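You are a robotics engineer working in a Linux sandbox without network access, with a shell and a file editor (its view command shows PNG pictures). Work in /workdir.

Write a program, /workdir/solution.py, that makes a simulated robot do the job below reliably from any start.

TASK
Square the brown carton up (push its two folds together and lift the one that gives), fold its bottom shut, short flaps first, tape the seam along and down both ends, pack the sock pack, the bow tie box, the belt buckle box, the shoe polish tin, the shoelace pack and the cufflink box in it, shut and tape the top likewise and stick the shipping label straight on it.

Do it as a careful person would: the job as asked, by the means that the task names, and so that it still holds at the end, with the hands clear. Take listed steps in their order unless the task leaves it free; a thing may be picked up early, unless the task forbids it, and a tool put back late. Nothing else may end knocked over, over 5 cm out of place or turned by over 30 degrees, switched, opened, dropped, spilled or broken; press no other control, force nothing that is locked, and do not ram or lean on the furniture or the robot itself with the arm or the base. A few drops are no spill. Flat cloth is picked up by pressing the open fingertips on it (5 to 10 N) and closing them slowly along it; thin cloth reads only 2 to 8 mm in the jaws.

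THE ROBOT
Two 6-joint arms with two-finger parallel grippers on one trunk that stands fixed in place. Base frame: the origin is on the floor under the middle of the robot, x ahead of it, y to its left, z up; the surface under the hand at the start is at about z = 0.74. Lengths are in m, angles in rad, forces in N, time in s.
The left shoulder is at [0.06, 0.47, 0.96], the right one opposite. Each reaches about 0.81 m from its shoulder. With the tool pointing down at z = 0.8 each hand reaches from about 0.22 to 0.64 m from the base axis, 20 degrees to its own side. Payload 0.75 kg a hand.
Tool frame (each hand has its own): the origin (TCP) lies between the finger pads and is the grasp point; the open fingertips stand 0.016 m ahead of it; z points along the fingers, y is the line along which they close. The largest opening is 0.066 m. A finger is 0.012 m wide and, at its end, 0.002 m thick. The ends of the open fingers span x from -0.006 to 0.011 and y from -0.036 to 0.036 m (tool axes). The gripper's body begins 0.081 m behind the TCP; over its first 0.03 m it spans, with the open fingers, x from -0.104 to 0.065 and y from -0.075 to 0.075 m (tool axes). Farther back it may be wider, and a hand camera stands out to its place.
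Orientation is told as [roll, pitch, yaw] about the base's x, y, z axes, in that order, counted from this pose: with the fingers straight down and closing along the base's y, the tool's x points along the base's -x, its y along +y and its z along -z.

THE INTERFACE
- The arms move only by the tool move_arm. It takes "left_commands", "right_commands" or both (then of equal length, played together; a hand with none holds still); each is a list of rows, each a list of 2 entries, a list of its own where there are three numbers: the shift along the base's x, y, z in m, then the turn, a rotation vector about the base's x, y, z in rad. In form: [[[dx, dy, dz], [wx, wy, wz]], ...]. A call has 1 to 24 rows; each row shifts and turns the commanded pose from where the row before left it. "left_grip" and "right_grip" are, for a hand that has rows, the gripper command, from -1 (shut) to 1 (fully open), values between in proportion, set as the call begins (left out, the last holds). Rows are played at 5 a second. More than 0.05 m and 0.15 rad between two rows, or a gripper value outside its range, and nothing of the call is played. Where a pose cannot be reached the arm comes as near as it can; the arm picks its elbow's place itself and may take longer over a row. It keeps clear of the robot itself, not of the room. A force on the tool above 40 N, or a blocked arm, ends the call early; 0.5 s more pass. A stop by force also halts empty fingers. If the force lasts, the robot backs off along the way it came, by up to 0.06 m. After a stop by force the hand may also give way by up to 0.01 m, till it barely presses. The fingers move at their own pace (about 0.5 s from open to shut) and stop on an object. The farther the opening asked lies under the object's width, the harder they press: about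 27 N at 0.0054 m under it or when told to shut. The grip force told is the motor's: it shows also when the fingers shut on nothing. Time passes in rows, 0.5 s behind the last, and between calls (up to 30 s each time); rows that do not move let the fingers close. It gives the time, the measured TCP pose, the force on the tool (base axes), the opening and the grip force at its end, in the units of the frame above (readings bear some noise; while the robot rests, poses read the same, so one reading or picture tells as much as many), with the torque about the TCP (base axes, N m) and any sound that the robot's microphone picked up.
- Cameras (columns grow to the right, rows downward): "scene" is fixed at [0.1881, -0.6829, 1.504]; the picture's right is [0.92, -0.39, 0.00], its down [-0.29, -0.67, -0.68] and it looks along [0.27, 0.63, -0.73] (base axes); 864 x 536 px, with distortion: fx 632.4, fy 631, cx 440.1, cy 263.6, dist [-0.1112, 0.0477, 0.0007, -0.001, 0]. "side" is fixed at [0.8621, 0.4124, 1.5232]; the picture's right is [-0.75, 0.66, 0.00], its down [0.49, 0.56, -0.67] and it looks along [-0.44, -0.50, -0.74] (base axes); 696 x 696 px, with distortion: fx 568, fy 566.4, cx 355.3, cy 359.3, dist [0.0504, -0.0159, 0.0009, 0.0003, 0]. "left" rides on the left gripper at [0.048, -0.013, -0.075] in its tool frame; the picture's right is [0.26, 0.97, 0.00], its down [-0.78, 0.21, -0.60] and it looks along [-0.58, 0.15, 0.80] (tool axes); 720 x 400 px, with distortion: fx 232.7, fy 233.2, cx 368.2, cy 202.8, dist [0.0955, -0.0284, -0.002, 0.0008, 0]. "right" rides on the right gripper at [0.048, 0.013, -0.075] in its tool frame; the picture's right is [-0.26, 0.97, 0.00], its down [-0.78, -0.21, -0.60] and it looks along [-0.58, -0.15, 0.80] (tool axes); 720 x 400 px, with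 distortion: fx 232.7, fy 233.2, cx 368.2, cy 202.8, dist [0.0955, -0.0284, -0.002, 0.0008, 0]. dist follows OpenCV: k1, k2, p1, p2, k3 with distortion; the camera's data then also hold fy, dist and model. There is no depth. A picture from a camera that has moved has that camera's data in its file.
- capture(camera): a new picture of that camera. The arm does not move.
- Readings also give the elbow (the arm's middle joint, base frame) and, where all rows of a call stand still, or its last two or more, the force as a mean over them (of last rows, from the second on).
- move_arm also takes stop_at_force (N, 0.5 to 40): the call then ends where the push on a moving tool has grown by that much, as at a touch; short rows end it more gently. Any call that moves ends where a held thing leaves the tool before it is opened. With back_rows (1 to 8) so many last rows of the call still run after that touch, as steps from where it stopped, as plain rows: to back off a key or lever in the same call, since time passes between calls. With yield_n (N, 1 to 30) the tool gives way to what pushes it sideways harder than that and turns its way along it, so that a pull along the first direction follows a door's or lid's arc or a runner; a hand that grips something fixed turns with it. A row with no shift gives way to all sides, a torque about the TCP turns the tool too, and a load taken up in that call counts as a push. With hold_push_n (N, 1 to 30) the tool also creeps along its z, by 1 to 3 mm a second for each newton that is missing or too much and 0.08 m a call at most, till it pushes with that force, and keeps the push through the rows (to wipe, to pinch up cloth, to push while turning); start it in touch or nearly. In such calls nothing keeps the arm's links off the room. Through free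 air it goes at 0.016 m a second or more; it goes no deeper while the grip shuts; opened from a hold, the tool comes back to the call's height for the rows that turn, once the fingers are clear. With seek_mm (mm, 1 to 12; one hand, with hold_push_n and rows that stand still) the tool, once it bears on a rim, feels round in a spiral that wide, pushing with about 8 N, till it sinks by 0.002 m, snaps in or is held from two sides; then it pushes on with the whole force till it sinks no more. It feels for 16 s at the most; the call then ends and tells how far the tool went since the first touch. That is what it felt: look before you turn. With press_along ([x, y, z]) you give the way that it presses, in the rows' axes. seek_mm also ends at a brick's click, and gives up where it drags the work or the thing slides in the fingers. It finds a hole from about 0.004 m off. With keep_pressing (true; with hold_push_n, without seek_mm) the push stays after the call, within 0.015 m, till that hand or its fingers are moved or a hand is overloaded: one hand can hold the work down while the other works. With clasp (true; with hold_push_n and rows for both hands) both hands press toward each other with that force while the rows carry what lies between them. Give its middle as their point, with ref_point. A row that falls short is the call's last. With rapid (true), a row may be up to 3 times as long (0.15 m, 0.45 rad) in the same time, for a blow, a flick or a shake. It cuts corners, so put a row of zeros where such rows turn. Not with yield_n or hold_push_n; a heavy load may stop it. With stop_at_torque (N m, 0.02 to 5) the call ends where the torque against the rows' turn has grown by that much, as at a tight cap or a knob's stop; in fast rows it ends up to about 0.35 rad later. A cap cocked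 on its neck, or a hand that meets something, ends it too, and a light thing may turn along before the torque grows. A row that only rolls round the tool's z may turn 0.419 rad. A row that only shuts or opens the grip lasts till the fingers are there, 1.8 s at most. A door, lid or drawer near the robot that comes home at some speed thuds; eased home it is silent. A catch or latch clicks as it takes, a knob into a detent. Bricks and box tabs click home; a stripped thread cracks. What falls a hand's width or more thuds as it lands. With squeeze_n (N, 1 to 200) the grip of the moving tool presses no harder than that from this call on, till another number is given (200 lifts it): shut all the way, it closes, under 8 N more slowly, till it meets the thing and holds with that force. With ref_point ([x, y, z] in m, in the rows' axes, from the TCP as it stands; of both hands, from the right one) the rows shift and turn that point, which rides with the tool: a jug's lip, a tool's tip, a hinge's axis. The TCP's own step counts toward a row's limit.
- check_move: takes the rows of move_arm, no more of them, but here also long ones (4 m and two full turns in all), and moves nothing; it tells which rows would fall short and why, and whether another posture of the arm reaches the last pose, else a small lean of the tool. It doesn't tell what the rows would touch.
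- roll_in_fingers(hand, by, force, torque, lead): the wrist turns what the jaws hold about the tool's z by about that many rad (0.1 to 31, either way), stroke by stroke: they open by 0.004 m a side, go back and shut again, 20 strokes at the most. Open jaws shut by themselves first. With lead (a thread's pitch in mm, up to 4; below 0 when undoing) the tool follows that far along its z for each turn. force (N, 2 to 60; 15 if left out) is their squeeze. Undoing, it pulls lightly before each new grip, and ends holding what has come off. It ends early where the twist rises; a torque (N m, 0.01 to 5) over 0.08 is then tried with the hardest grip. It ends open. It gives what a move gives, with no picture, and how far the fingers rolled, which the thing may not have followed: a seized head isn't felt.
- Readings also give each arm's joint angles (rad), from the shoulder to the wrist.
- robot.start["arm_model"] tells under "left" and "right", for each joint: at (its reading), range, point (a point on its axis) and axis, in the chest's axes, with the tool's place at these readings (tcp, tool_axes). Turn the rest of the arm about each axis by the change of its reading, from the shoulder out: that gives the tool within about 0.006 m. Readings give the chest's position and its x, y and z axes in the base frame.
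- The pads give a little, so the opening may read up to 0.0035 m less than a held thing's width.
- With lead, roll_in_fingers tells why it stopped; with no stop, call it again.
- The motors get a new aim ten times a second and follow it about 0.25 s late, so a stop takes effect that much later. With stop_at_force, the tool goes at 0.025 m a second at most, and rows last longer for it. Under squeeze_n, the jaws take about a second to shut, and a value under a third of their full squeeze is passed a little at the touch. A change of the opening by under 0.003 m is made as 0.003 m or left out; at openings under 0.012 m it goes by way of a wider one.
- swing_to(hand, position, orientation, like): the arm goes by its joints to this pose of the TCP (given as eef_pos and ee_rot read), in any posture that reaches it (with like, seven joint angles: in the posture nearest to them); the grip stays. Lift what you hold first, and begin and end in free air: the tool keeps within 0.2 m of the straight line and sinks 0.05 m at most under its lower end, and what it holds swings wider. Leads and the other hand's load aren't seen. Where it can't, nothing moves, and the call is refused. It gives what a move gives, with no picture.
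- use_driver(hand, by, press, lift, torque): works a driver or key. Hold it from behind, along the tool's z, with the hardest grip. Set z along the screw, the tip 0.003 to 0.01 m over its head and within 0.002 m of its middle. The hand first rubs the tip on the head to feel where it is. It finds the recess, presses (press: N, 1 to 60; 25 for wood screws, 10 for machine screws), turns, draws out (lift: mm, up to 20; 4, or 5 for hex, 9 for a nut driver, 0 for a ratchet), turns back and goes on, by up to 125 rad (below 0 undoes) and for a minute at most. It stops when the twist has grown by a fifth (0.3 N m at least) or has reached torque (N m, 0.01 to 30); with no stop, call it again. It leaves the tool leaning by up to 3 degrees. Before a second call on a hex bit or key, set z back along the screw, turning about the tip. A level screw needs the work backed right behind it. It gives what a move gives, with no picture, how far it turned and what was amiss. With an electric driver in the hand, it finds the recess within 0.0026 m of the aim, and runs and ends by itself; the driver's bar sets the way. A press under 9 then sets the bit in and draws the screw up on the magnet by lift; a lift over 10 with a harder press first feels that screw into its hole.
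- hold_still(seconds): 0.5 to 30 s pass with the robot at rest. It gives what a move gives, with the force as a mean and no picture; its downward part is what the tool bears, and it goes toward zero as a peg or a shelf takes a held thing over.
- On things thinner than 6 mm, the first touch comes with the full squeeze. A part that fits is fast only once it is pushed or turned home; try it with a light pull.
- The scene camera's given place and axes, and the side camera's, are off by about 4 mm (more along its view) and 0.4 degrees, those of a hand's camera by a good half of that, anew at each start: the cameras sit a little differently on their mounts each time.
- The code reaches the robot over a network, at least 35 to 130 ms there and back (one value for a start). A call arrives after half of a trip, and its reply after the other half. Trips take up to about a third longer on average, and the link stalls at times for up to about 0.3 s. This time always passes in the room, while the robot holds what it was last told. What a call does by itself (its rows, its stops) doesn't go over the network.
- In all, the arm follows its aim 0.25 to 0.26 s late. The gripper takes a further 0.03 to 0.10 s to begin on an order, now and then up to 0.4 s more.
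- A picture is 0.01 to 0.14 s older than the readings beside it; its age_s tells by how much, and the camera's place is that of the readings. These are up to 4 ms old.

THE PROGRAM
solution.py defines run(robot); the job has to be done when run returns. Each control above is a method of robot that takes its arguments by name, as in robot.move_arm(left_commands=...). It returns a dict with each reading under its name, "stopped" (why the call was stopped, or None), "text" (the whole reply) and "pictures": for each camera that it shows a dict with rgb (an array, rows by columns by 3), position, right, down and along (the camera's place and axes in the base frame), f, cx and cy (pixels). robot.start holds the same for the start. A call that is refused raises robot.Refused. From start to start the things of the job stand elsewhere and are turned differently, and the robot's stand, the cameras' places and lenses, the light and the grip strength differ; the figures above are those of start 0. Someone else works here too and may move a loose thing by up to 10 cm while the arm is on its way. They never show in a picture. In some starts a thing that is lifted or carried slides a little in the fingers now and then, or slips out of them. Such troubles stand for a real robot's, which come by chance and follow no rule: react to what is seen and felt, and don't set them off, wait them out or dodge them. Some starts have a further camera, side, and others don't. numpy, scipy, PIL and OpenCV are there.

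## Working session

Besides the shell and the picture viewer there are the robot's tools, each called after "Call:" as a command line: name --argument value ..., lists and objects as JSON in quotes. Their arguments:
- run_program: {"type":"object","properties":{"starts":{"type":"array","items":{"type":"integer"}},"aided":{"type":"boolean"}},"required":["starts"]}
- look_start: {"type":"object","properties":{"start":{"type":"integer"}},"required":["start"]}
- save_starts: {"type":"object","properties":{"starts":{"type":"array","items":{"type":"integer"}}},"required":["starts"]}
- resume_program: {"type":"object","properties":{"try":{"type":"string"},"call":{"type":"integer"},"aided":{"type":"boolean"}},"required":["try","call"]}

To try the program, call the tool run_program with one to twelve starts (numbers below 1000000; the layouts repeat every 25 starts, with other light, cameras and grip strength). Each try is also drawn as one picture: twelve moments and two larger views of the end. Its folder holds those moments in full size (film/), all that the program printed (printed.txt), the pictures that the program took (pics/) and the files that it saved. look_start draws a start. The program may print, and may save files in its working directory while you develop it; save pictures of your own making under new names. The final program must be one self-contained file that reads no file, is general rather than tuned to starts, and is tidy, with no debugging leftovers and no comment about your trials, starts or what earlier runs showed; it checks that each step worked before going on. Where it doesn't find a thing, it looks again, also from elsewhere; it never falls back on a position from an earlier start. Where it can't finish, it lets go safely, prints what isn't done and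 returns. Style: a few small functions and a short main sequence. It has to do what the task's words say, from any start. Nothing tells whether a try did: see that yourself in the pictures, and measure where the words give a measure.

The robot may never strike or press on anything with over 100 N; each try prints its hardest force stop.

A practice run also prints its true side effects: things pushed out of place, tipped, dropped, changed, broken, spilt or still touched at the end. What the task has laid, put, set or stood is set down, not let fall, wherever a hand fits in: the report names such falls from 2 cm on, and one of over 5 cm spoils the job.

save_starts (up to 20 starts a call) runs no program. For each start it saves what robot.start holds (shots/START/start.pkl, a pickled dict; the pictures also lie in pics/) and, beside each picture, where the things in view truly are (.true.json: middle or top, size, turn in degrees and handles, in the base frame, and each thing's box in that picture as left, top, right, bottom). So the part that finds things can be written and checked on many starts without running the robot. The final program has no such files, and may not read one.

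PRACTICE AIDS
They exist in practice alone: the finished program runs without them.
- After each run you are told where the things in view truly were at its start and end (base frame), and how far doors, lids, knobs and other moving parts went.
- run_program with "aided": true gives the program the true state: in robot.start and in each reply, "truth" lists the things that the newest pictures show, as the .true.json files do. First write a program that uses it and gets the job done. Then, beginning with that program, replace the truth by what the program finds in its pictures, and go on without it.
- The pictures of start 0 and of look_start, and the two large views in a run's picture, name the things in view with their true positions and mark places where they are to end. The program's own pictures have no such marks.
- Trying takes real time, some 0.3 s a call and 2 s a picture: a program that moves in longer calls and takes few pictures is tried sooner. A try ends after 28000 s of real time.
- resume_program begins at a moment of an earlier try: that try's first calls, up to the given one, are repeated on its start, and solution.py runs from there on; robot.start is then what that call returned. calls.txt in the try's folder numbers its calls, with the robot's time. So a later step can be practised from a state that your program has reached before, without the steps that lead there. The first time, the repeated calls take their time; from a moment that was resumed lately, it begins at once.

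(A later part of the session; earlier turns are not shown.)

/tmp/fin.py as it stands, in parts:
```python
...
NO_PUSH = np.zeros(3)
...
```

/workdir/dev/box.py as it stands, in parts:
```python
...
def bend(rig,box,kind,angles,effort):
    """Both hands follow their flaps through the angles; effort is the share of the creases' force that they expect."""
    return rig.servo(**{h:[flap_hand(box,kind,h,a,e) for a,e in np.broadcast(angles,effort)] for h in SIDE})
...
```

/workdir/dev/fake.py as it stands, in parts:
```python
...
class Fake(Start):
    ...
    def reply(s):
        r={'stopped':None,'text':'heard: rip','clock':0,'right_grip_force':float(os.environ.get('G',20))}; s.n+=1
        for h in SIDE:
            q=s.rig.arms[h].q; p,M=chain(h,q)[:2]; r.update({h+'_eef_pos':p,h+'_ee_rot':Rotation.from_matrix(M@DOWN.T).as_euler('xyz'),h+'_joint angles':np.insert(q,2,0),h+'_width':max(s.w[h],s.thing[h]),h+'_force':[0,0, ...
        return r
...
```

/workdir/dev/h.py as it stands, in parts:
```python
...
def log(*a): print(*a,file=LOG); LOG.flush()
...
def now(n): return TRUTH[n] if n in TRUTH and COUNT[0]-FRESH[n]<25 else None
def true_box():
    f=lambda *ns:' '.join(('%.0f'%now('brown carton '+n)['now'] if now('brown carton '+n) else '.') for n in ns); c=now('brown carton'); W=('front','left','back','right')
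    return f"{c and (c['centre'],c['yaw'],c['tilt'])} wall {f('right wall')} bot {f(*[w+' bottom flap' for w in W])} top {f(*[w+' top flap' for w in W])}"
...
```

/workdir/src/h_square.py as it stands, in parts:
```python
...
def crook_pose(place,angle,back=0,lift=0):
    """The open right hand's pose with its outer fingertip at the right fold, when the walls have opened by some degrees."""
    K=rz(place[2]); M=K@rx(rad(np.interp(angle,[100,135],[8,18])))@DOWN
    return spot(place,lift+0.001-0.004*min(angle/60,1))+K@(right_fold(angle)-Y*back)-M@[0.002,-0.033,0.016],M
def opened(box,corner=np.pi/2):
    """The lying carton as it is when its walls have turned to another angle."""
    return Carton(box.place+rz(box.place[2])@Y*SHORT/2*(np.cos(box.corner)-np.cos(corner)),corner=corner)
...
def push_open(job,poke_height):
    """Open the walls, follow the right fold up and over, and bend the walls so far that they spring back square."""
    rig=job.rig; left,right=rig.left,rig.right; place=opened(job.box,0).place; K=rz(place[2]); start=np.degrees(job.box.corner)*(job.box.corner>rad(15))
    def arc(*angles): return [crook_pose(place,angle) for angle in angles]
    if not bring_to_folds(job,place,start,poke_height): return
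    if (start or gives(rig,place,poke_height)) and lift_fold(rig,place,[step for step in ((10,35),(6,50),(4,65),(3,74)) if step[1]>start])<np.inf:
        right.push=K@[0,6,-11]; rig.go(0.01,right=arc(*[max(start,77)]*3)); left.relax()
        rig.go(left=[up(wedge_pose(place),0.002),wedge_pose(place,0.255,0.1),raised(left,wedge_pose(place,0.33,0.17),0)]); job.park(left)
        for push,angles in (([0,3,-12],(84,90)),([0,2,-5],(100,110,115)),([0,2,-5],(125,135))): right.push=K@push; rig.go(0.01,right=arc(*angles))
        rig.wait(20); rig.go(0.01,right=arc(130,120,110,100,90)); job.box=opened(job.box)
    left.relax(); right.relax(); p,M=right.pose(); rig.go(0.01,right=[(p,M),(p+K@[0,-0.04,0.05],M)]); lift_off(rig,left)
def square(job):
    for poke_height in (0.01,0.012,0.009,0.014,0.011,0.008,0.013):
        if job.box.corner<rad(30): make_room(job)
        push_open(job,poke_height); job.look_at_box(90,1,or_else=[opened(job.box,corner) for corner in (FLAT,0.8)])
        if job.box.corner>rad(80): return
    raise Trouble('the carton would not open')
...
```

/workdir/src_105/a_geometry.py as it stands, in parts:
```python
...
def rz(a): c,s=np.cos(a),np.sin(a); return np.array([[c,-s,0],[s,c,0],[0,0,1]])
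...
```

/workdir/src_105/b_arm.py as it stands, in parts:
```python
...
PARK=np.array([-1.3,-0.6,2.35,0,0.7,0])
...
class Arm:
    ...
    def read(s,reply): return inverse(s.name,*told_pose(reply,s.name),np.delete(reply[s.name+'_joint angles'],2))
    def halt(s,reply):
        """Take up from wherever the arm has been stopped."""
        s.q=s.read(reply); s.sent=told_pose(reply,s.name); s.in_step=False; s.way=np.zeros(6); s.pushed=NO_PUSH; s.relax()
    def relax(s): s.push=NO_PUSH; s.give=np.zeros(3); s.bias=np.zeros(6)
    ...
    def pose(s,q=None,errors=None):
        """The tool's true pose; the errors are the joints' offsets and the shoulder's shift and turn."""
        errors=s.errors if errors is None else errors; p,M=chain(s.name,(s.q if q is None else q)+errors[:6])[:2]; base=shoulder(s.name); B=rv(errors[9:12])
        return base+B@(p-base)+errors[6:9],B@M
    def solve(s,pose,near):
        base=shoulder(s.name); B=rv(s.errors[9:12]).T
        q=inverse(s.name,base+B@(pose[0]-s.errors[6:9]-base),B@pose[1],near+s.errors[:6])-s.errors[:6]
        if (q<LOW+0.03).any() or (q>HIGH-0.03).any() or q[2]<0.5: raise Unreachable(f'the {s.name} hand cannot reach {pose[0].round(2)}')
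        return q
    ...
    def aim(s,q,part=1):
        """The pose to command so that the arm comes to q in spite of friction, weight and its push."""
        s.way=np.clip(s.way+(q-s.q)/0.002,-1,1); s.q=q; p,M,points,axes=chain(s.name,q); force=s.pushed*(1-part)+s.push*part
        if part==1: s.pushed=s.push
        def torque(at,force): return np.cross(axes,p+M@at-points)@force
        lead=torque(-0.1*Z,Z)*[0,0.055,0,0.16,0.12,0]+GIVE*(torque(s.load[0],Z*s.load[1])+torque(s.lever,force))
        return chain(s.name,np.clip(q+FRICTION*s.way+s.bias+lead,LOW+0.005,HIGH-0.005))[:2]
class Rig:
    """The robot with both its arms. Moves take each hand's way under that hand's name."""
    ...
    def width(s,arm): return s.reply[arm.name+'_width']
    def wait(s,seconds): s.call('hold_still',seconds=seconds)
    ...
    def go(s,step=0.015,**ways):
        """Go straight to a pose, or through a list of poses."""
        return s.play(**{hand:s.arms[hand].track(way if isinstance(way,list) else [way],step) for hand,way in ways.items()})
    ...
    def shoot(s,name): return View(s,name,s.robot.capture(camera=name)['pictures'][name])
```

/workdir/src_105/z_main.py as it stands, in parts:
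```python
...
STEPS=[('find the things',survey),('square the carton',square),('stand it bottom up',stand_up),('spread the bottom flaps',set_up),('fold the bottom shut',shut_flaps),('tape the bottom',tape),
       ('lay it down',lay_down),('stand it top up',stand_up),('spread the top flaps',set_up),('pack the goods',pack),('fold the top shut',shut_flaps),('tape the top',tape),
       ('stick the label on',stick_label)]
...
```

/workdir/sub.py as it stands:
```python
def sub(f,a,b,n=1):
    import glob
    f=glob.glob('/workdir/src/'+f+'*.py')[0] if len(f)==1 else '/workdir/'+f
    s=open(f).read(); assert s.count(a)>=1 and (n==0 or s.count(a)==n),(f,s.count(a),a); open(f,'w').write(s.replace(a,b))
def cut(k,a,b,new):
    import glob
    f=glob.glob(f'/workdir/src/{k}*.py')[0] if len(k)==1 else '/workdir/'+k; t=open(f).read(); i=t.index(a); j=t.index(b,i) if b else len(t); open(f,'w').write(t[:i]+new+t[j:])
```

View /workdir/v/m.png

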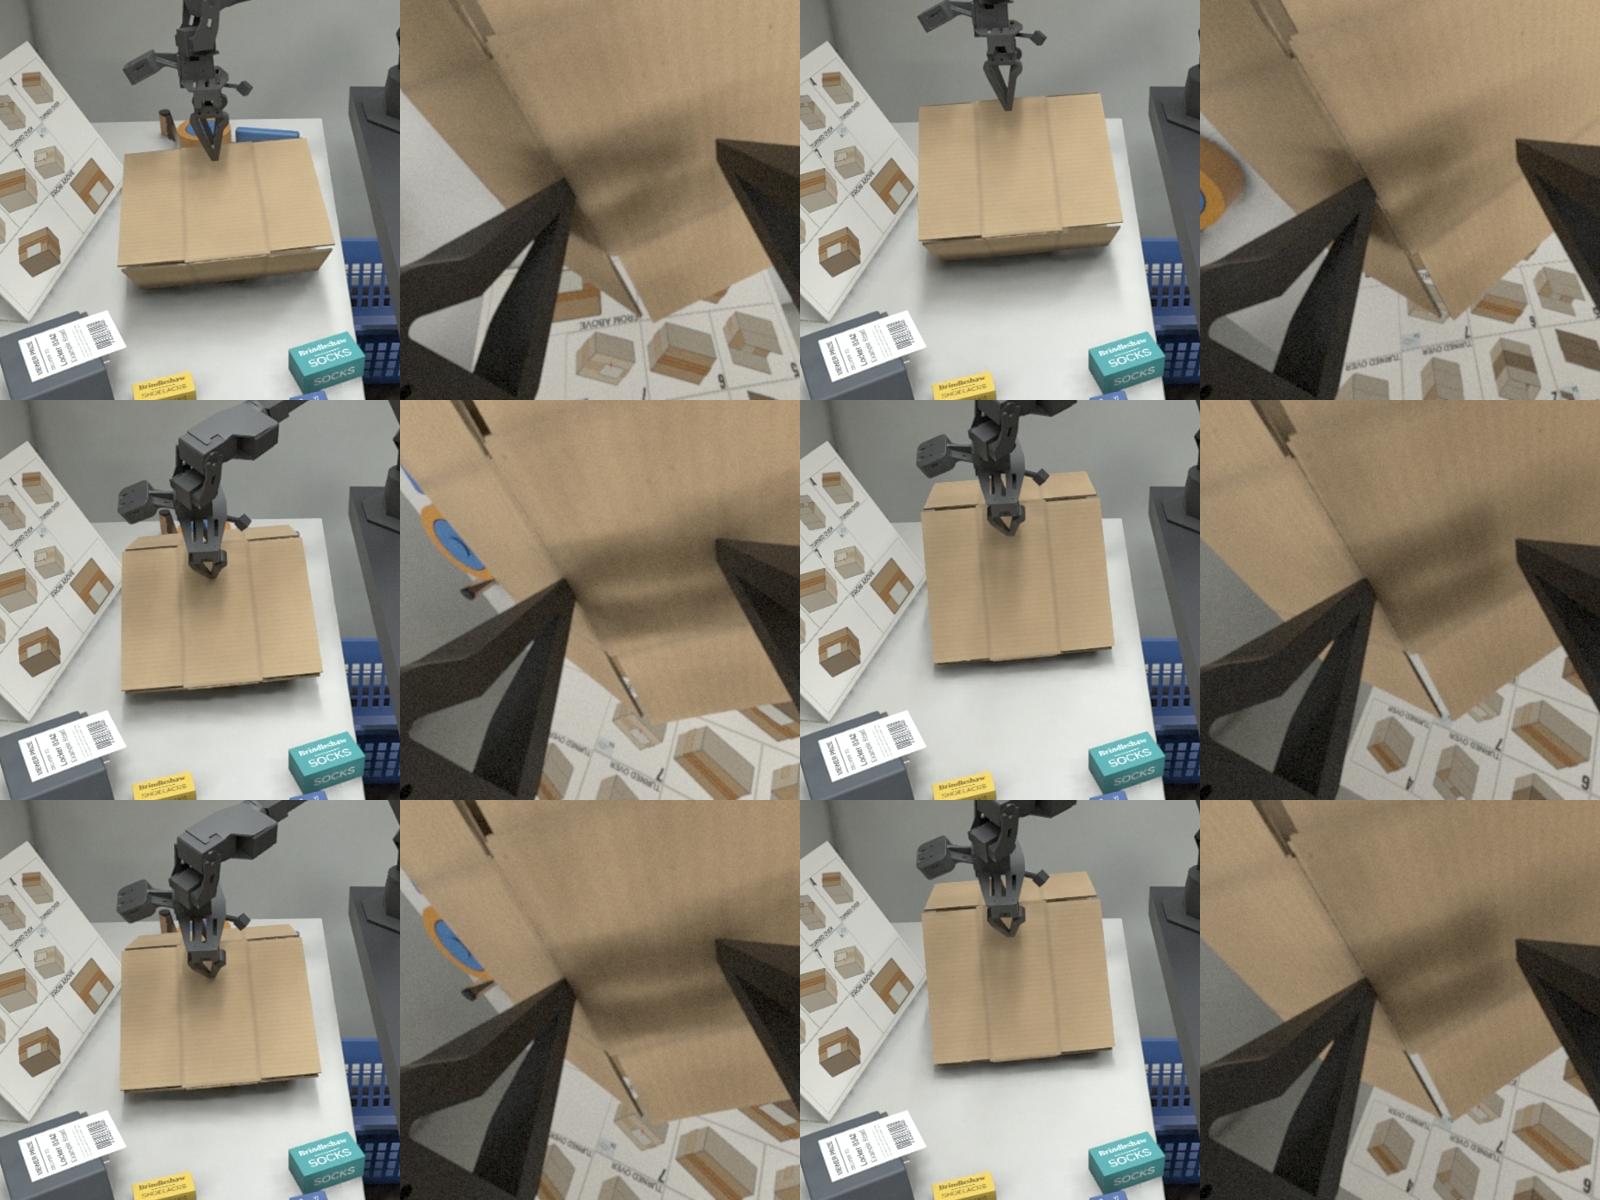

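```bash
cd /workdir && cat > /tmp/exp246.py <<'E'
def rest(job):
    rig=job.rig; rig.reply=rig.robot.start; left,right=rig.left,rig.right
    for arm in rig.arms.values(): arm.halt(rig.reply); arm.grip=round(rig.width(arm)/0.033-1)
    left.q=PARK.copy(); left.sent=left.aim(left.q); left.in_step=True
    place=opened(job.box,0).place; K=rz(place[2]); right.q=right.solve(crook_pose(place,110),right.q); right.push=K@[0,2,-5]; right.sent=right.aim(right.solve(crook_pose(place,115),right.q)); right.in_step=True
    def snap(tag):
        rig.shoot('scene'); log('##',tag,true_box())
    snap('start')
    for push,lift in (((0,0,0),0.006),((0,0,0),0.003),((0,0,0),0),((0,0,-3),0),((0,2,-5),0),((0,2,-9),0),((0,4,-12),0),((0,6,-15),0)):
        right.push=K@push; rig.go(0.01,right=[crook_pose(place,a,0,lift) for a in (125,135)]); rig.wait(4); snap(f'{push} {lift} {rig.reply["right_mean force"]}')
        right.push=K@[0,2,-5]; rig.go(0.01,right=[crook_pose(place,a) for a in (125,115,110)]); snap('back')
        if now('brown carton right wall')['now']>119: break
        rig.go(0.01,right=crook_pose(place,115))
STEPS[1]=('x',rest)
E
EXP=/tmp/exp246.py ./mk 2 x246 1
```

```text
(no output)
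```

Call:
resume_program --try "105_start246" --call 175 --aided true

```text
start 246: the program ran to its end; ended at 423 s after 36 calls; force stops 0; side effects: prize carton right is still touched; picture: runs/112_start246/film.png
truly, at the start (base frame, m): brown carton middle [0.431, -0.092, 0.742], turned -87.0 degrees; sock pack middle [0.293, 0.097, 0.759], turned -100.0 degrees; brown carton inside top [0.384, -0.095, 0.828], turned -87.0 degrees; bow tie box middle [0.39, 0.114, 0.753], turned -89.0 degrees; belt buckle box middle [0.376, 0.227, 0.752], turned -101.0 degrees; shoe polish tin middle [0.462, 0.222, 0.751], turned -121.0 degrees; shoelace pack middle [0.492, 0.114, 0.75], turned -88.0 degrees; cufflink box middle [0.298, 0.201, 0.755], turned -76.0 degrees; shipping label middle [0.589, 0.131, 0.815], turned -61.0 degrees; brown carton left bottom flap middle [0.337, -0.062, 0.749], turned to 0.0 degrees (shut 90.0, open 0.0); brown carton front bottom flap middle [0.335, -0.098, 0.742], turned to 0.0 degrees (shut 90.0, open 0.0); brown carton left wall middle [0.429, -0.057, 0.749], turned to 2.0 degrees (shut 90.0, open 0.0); brown carton back bottom flap middle [0.344, -0.267, 0.752], turned to 0.0 degrees (shut 90.0, open 0.0); brown carton back wall middle [0.441, -0.262, 0.752], turned to 178.0 degrees (shut 90.0, open 0.0); brown carton left top flap middle [0.522, -0.052, 0.749], turned to 0.0 degrees (shut 90.0, open 0.0); brown carton front top flap middle [0.527, -0.087, 0.742], turned to 0.0 degrees (shut 90.0, open 0.0)
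truly, at the end (base frame, m): brown carton middle [0.41, -0.112, 0.742], turned -86.0 degrees; sock pack middle [0.277, 0.116, 0.759], turned -158.0 degrees; bow tie box middle [0.579, 0.274, 0.753], turned -176.0 degrees; belt buckle box middle [0.376, 0.227, 0.752], turned -101.0 degrees; shoe polish tin middle [0.462, 0.222, 0.751], turned -121.0 degrees; shoelace pack middle [0.481, 0.153, 0.75], turned -163.0 degrees; cufflink box middle [0.298, 0.201, 0.755], turned -76.0 degrees; shipping label middle [0.589, 0.131, 0.815], turned -61.0 degrees; brown carton back wall middle [0.405, -0.028, 0.893], turned to 60.5 degrees (shut 90.0, open 0.0); brown carton right wall middle [0.415, -0.191, 0.819], turned to 119.5 degrees (shut 90.0, open 0.0); brown carton back top flap middle [0.501, -0.022, 0.894], turned to -1.1 degrees (shut 90.0, open 0.0); brown carton right top flap middle [0.508, -0.185, 0.818], turned to 0.0 degrees (shut 90.0, open 0.0); brown carton back bottom flap middle [0.309, -0.034, 0.893], turned to 0.0 degrees (shut 90.0, open 0.0); brown carton right bottom flap middle [0.323, -0.197, 0.818], turned to 0.0 degrees (shut 90.0, open 0.0); brown carton front top flap middle [0.507, -0.106, 0.742], turned to 0.1 degrees (shut 90.0, open 0.0); brown carton left wall middle [0.4, 0.051, 0.817], turned to 119.5 degrees (shut 90.0, open 0.0)
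truly, parts that move: brown carton left bottom flap turns from 90 (shut) to 0 (open) degrees: 0 at the start, 0 to 0 on the way, 0 at the end; brown carton front bottom flap turns from 90 (shut) to 0 (open) degrees: 0 at the start, 0 to 0.1 on the way, 0.1 at the end; brown carton left wall turns from 90 (shut) to 0 (open) degrees: 2 at the start, 2 to 135 on the way, 119.5 at the end; brown carton back bottom flap turns from 90 (shut) to 0 (open) degrees: 0 at the start, 0 to 0 on the way, 0 at the end; brown carton back wall turns from 90 (shut) to 0 (open) degrees: 178 at the start, 45 to 178 on the way, 60.5 at the end; brown carton left top flap turns from 90 (shut) to 0 (open) degrees: 0 at the start, 0 to 0 on the way, 0 at the end; brown carton front top flap turns from 90 (shut) to 0 (open) degrees: 0 at the start, 0 to 0.1 on the way, 0.1 at the end; brown carton right wall turns from 90 (shut) to 0 (open) degrees: 91.4 at the start, 91.4 to 135 on the way, 119.5 at the end
done 1
```

```bash
cd /workdir && W=170 ./rows 112 177 230 | grep -v capture
```

```text
## start ([.425, -.099, .742], -87.0, 0) wall 120 bot . . 0 -0 top 0 . 0 -0
179 m r at [.435 -.07 .894] err [2 -3 5] w .066 F [-9.1, -9.9, 2.4]
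## (0, 0, 0) .006 [-6.53, -8.07, 1.76] ([.419, -.094, .742], -85.0, 0) wall 135 bot . . 0 -0 top 0 . -0 -0
182 m r at [.428 -.12 .92] err [-8 6 2] push [-.1 2. -5.] w .0655 F [6.5, 8.3, 3.1]
## back ([.419, -.103, .742], -85.0, 0) wall 116 bot . . 0 -0 top 0 . -0 -0
184 m r at [.428 -.106 .914] err [-8 7 0] push [-.1 2. -5.] w .0658 F [-7.6, -6.6, 2.5]
185 m r at [.435 -.069 .893] err [2 -2 8] w .066 F [-9.0, -11.6, 4.6]
## (0, 0, 0) .003 [-8.69, -9.82, 2.96] ([.417, -.094, .742], -86.0, 0) wall 135 bot . . 0 -0 top 0 . -0 -0
188 m r at [.429 -.119 .92] err [-7 7 1] push [-.1 2. -5.] w .0655 F [7.5, 9.3, 3.1]
## back ([.417, -.103, .742], -86.0, 0) wall 117 bot . . 0 -0 top 0 . -0 -0
190 m r at [.428 -.104 .913] err [-7 8 -1] push [-.1 2. -5.] w .0658 F [-6.8, -4.9, 2.0]
191 m r at [.436 -.069 .893] err [3 -3 11] w .066 F [-7.3, -9.0, 6.4]
## (0, 0, 0) 0 [-6.4, -8.3, 6.36] ([.417, -.094, .742], -86.0, 0) wall 135 bot . . 0 0 top 0 . -0 0
194 m r at [.428 -.12 .92] err [-8 6 2] push [-.1 2. -5.] w .0655 F [1.7, 4.2, 2.9]
## back ([.414, -.103, .742], -86.0, 0) wall 116 bot . . 0 0 top 0 . -0 0
196 m r at [.427 -.104 .912] err [-9 9 -1] push [-.1 2. -5.] w .0658 F [-8.4, -5.9, 2.1]
197 m r at [.436 -.07 .893] err [3 -3 10] push [0. 0. -3.] w .066 F [-9.8, -11.4, 1.0]
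## (0, 0, -3) 0 [-8.7, -1.47, 11.01] ([.417, -.095, .742], -86.0, 0) wall 135 bot . . 0 0 top 0 . -0 0
200 m r at [.429 -.119 .919] err [-7 6 0] push [-.1 2. -5.] w .0658 F [7.3, 9.3, 1.9]
## back ([.414, -.107, .742], -86.0, 0) wall 118 bot . . 0 0 top 0 . -0 0
202 m r at [.429 -.107 .912] err [-7 6 -2] push [-.1 2. -5.] w .0658 F [-8.6, -7.6, 1.8]
203 m r at [.435 -.069 .892] err [3 -3 10] push [-.1 2. -5.] w .066 F [-8.6, -13.6, 14.9]
## (0, 2, -5) 0 [-7.1, -1.98, 14.52] ([.418, -.094, .742], -86.0, 0) wall 135 bot . . 0 0 top 0 . -1 0
206 m r at [.427 -.119 .918] err [-9 7 0] push [-.1 2. -5.] w .0658 F [7.6, 1.2, 2.3]
## back ([.413, -.106, .742], -86.0, 0) wall 118 bot . . 0 0 top 0 . -1 0
208 m r at [.427 -.106 .911] err [-8 6 -2] push [-.1 2. -5.] w .0658 F [-8.7, -6.4, 1.3]
209 m r at [.433 -.07 .892] err [0 -3 9] push [-.1 2. -9.] w .066 F [-11.0, -15.7, 21.2]
## (0, 2, -9) 0 [-1.15, -13.99, 2.38] ([.419, -.095, .742], -86.0, 0) wall 135 bot . . 0 0 top 0 . -2 0
212 m r at [.427 -.12 .916] err [-9 6 -2] push [-.1 2. -5.] w .0658 F [7.1, 8.9, .8]
## back ([.41, -.112, .742], -86.0, 0) wall 120 bot . . 0 0 top 0 . -1 0
## END at call 213 53s
```

```bash
cd /workdir && for r in 097_start214 095_start1003 086_start56; do n=$(grep -n 'push \[ *-\?0\.[0-9]\? \+[12]\.[0-9]\? \+-5\. *\]' runs/$r/log.txt | head -1 | cut -d: -f1); echo $r; sed -n "$((n-14)),$((n+22))p" runs/$r/log.txt | grep -v ' m l \|capture' | sed 's/ q \[[^]]*\]//;s/ rot \[[^]]*\]//' | tr -s ' ' | cut -c1-150; done; grep -h "## .* box .* L " runs/09[157]*/log.txt | grep -o "wall [0-9]*" | sort | uniq -c
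```

```text
097_start214
160 m r at [ 0.476 -0.336 0.858] err [-8 25 1] push [-0.3 9.7 -2.5] w 0.0661 F [-0.5, -0.5, -5.1]
161 m r at [ 0.477 -0.318 0.889] err [-6 14 1] push [-0.2 5.6 -2.1] w 0.0661 F [0.8, -1.1, -6.3]
162 m r at [ 0.476 -0.285 0.913] err [-5 8 1] push [-0.1 3.6 -1.8] w 0.0661 F [-6.2, -3.2, -2.7]
163 m r at [ 0.476 -0.263 0.921] err [-5 6 0] push [-0.1 2.6 -1.5] w 0.0661 F [-8.6, -4.4, -1.3]
## 163 lift_fold 0.313078920484871 0s
164 m r at [ 0.469 -0.248 0.909] err [-11 12 -14] push [ -0.2 6. -11. ] w 0.0661 F [-4.9, -3.7, 1.5]
168 m r at [ 0.468 -0.218 0.909] err [-11 4 -19] push [ -0.1 3. -12. ] w 0.0661 F [-9.4, -6.1, -1.2]
169 m r at [ 0.47 -0.148 0.907] err [-7 4 -7] push [-0.1 2. -5. ] w 0.0661 F [-9.9, -6.7, -0.2]
170 m r at [ 0.468 -0.103 0.876] err [-7 3 -7] push [-0.1 2. -5. ] w 0.0661 F [-8.9, -7.5, 0.0]
172 m r at [ 0.472 -0.218 0.92 ] err [-7 4 -7] push [-0.1 2. -5. ] w 0.0661 F [11.0, 6.8, 0.2]
173 m r at [ 0.477 -0.263 0.977] err [-3 -1 -1] push [0. 0. 0.] w 0.0661 F [2.5, 2.2, -4.2]
181 m r at [ 0.269 -0.198 1.033] err [-1 -3 -1] push [0. 0. 0.] w 0.0661 F [2.9, 6.7, 2.3]
183 m r at [ 0.39 -0.335 1.025] err [-2 0 -4] push [0. 0. 0.] w 0.0661 F [-6.1, 0.2, -2.1]
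185 m r at [ 0.139 -0.764 1.031] err [-1 3 -3] push [0. 0. 0.] w 0.0661 F [2.2, -4.2, 1.8]
## 186 box 170517 L 0.58 4s [ 0.477 -0.255] 8.4 c180 [ 0 0 0 -1] ERR [ 2 -6 4] 0.4 | ([0.462, -0.165, 0.742], -82.0, 0) wall 2 bot 0 0 0 -0 top 0 0 0 
## 186 box 173282 L 0.94 3s [ 0.476 -0.254] 7.8 c2 [1 0 0 0] ERR [ 2 -4 0] -0.2 | ([0.462, -0.165, 0.742], -82.0, 0) wall 2 bot 0 0 0 -0 top 0 0 0 .
## 186 box 173282 L 0.94 3s [ 0.476 -0.254] 7.8 c2 [1 0 0 0] ERR [ 2 -4 0] -0.2 | ([0.462, -0.165, 0.742], -82.0, 0) wall 2 bot 0 0 0 -0 top 0 0 0 .
187 m r at [ 0.135 -0.765 1.03 ] err [-5 3 -3] push [0. 0. 0.] w 0.0 F [-1.2, -3.9, -0.4]
188 m r at [ 0.523 -0.293 0.874] err [ 74 -171 57] push [0. 0. 0.] w 0.0 F [-5.2, -4.7, 2.2]
189 m r at [ 0.448 -0.122 0.815] err [-2 0 -1] push [0. 0. 0.] w 0.0 F [-4.7, -6.6, 2.7]
095_start1003
162 m r at [ 0.519 -0.36 0.855] err [-11 34 -2] push [-2.5 9.4 -2.5] w 0.0659 F [-0.8, -0.4, -5.0]
163 m r at [ 0.516 -0.35 0.887] err [-5 15 -1] push [-1.5 5.4 -2.1] w 0.0659 F [1.8, -0.8, -4.3]
164 m r at [ 0.507 -0.32 0.911] err [-4 10 -1] push [-0.9 3.5 -1.8] w 0.0659 F [-0.5, -1.0, -5.0]
165 m r at [ 0.501 -0.298 0.921] err [-4 7 0] push [-0.7 2.5 -1.5] w 0.0659 F [0.0, -1.2, -6.2]
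## 165 lift_fold 0.32139058416523986 0s
166 m r at [ 0.494 -0.282 0.921] err [-9 15 -2] push [ -1.6 5.8 -11. ] w 0.0659 F [-8.5, -4.2, -1.3]
170 m r at [ 0.484 -0.256 0.91 ] err [ -9 4 -18] push [ -0.8 2.9 -12. ] w 0.0659 F [-10.5, -5.5, -1.2]
171 m r at [ 0.47 -0.188 0.908] err [-5 4 -6] push [-0.5 1.9 -5. ] w 0.0659 F [-10.0, -5.4, -0.6]
172 m r at [ 0.457 -0.145 0.875] err [-6 2 -7] push [-0.5 1.9 -5. ] w 0.0659 F [2.7, 1.0, 4.1]
174 m r at [ 0.488 -0.256 0.921] err [-5 4 -6] push [-0.5 1.9 -5. ] w 0.0659 F [11.4, 5.6, -1.1]
175 m r at [ 0.502 -0.299 0.977] err [-1 0 0] push [0. 0. 0.] w 0.0659 F [-0.4, 0.9, -6.1]
183 m r at [ 0.262 -0.224 1.035] err [1 0 0] push [0. 0. 0.] w 0.0659 F [3.2, 6.5, 2.6]
185 m r at [ 0.375 -0.37 1.026] err [-1 2 -3] push [0. 0. 0.] w 0.0659 F [-7.5, 1.7, -3.5]
187 m r at [ 0.198 -0.742 1.032] err [64 28 -6] push [0. 0. 0.] w 0.0659 F [2.4, -6.0, 3.8]
188 m r at [ 0.134 -0.765 1.037] err [0 4 0] push [0. 0. 0.] w 0.0659 F [0.7, -5.4, 3.6]
## 189 box 176544 L 0.67 6s [ 0.487 -0.273] 19.2 c180 [1 0 0 0] ERR [ 1 -9 4] 0.2 | ([0.458, -0.183, 0.742], -71.0, 0) wall 2 bot 0 0 0 -0 top 0 0 0 .
## 189 box 178898 L 0.92 4s [ 0.486 -0.271] 18.8 c3 [1 0 1 0] ERR [ 0 -8 0] -0.2 | ([0.458, -0.183, 0.742], -71.0, 0) wall 2 bot 0 0 0 -0 top 0 0 0 .
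## 189 box 178899 L 0.92 4s [ 0.486 -0.271] 18.8 c3 [1 0 1 0] ERR [ 0 -8 0] -0.2 | ([0.458, -0.183, 0.742], -71.0, 0) wall 2 bot 0 0 0 -0 top 0 0 0 .
086_start56
## 181 gives True 0s
182 m r at [ 0.413 -0.327 0.858] err [-6 18 2] push [-0.5 9.7 -2.5] w 0.0657 F [0.2, -1.4, -5.9]
183 m r at [ 0.411 -0.306 0.891] err [-6 9 2] push [-0.3 5.6 -2.1] w 0.0657 F [-0.2, -1.7, -5.7]
184 m r at [ 0.41 -0.273 0.914] err [-5 4 2] push [-0.2 3.6 -1.8] w 0.0657 F [-6.5, -4.1, -2.3]
185 m r at [ 0.409 -0.25 0.922] err [-5 3 1] push [-0.1 2.6 -1.5] w 0.0657 F [-7.5, -5.9, -0.7]
## 185 lift_fold 0.3223229971828886 0s
186 m r at [ 0.402 -0.237 0.91 ] err [-11 7 -13] push [ -0.3 6. -11. ] w 0.0657 F [-7.6, -5.8, -1.3]
189 m r at [ 0.403 -0.205 0.911] err [ -9 1 -16] push [ -0.2 3. -12. ] w 0.0657 F [-8.8, -7.0, -1.3]
190 m r at [ 0.403 -0.134 0.908] err [-4 1 -5] push [-0.1 2. -5. ] w 0.0657 F [-5.5, -6.2, -0.6]
191 m r at [ 0.4 -0.09 0.876] err [-6 0 -6] push [-0.1 2. -5. ] w 0.0657 F [-8.6, -7.3, 0.7]
193 m r at [ 0.406 -0.204 0.922] err [-5 2 -6] push [-0.1 2. -5. ] w 0.0657 F [9.7, 7.3, -1.5]
194 m r at [ 0.411 -0.246 0.979] err [-3 -1 2] push [0. 0. 0.] w 0.0657 F [-1.1, 1.3, -5.6]
202 m r at [ 0.209 -0.204 1.033] err [-1 -3 -1] push [0. 0. 0.] w 0.0657 F [2.3, 7.5, 3.2]
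204 m r at [ 0.346 -0.327 1.027] err [-1 0 -2] push [0. 0. 0.] w 0.0657 F [-5.8, 0.4, -3.2]
206 m r at [ 0.234 -0.719 1.021] err [94 44 -7] push [0. 0. 0.] w 0.0657 F [3.4, -6.0, 3.0]
207 m r at [ 0.14 -0.761 1.029] err [0 2 1] push [0. 0. 0.] w 0.0657 F [1.4, -7.1, 2.9]
## 208 box 151183 L 0.56 4s [ 0.404 -0.225] 8.6 c180 [ 1 -1 -1 -2] ERR [-3 -6 4] 0.6 | ([0.394, -0.135, 0.742], -82.0, 0) wall 2 bot 0 0 0 0 top 0 0 0
## 208 box 153584 L 0.90 3s [ 0.403 -0.224] 8.1 c3 [ 0 -1 1 0] ERR [-3 -5 0] 0.1 | ([0.394, -0.135, 0.742], -82.0, 0) wall 2 bot 0 0 0 0 top 0 0 0 .
## 208 box 153573 L 0.90 3s [ 0.403 -0.224] 8.1 c3 [ 0 -1 1 0] ERR [-3 -5 0] 0.1 | ([0.394, -0.135, 0.742], -82.0, 0) wall 2 bot 0 0 0 0 top 0 0 0 .
209 m r at [ 0.137 -0.761 1.028] err [-3 2 0] push [0. 0. 0.] w 0.0 F [-1.5, -1.6, 0.7]
210 m r at [ 0.392 -0.718 1.049] err [-1 -1 -5] push [0. 0. 0.] w 0.0 F [-4.9, 5.4, -1.5]
      3 wall 
    111 wall 2
     10 wall 88
     34 wall 89
     80 wall 90
     12 wall 91
     25 wall 92
     36 wall 93
     95 wall 94
```

```bash
cd /workdir && cp src_105/h_square.py src/h_square.py && python3 - <<'E'
exec(open('/workdir/sub.py').read())
sub('h','''    def arc(*angles): return [crook_pose(place,angle) for angle in angles]
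''','''    def bend(push,*angles,lift=0): right.push=K@push; rig.go(0.01,right=[crook_pose(place,angle,0,lift) for angle in angles])
''')
sub('h','''right.push=K@[0,6,-11]; rig.go(0.01,right=arc(*[max(start,77)]*3)); left.relax()''','''bend([0,6,-11],*[max(start,77)]*3); left.relax()''')
cut('h','        for push,angles in (([0,3,-12]','    left.relax(); right.relax(); p,M=right.pose()','''        bend([0,3,-12],84,90); bend([0,2,-5],100,110,115); bend(NO_PUSH,125,135,lift=0.002); rig.wait(20)
        bend([0,2,-5],130,120,110,100,90); job.box=opened(job.box)
''')
sub('h','''and bend the walls so far that they spring back square."""''','''and bend the walls so far that they spring back square.
    The folds go no farther than that, so the fingertip holds them there only lightly."""''')
E
diff src_105/h_square.py src/h_square.py; grep -n "^NO_PUSH\|NO_PUSH=" src/*.py
cat > /tmp/expw.py <<'E'
_wait=Rig.wait
def _w(s,seconds):
    _wait(s,seconds)
    if seconds==20: f=s.reply['right_mean force']; s.shoot('scene'); log('## held',f,true_box())
Rig.wait=_w
E
EXP=/tmp/expw.py ./mk 2
```

```text
74c74,75
<     """Open the walls, follow the right fold up and over, and bend the walls so far that they spring back square."""
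---
>     """Open the walls, follow the right fold up and over, and bend the walls so far that they spring back square.
>     The folds go no farther than that, so the fingertip holds them there only lightly."""
76c77
<     def arc(*angles): return [crook_pose(place,angle) for angle in angles]
---
>     def bend(push,*angles,lift=0): right.push=K@push; rig.go(0.01,right=[crook_pose(place,angle,0,lift) for angle in angles])
79c80
<         right.push=K@[0,6,-11]; rig.go(0.01,right=arc(*[max(start,77)]*3)); left.relax()
---
>         bend([0,6,-11],*[max(start,77)]*3); left.relax()
81,82c82,83
<         for push,angles in (([0,3,-12],(84,90)),([0,2,-5],(100,110,115)),([0,2,-5],(125,135))): right.push=K@push; rig.go(0.01,right=arc(*angles))
<         rig.wait(20); rig.go(0.01,right=arc(130,120,110,100,90)); job.box=opened(job.box)
---
>         bend([0,3,-12],84,90); bend([0,2,-5],100,110,115); bend(NO_PUSH,125,135,lift=0.002); rig.wait(20)
>         bend([0,2,-5],130,120,110,100,90); job.box=opened(job.box)
src/a_geometry.py:14:X,Y,Z=np.eye(3); NO_PUSH=np.zeros(3); DOWN=np.diag([-1.,1,-1]); TABLE=0.74; rad=np.radians
```

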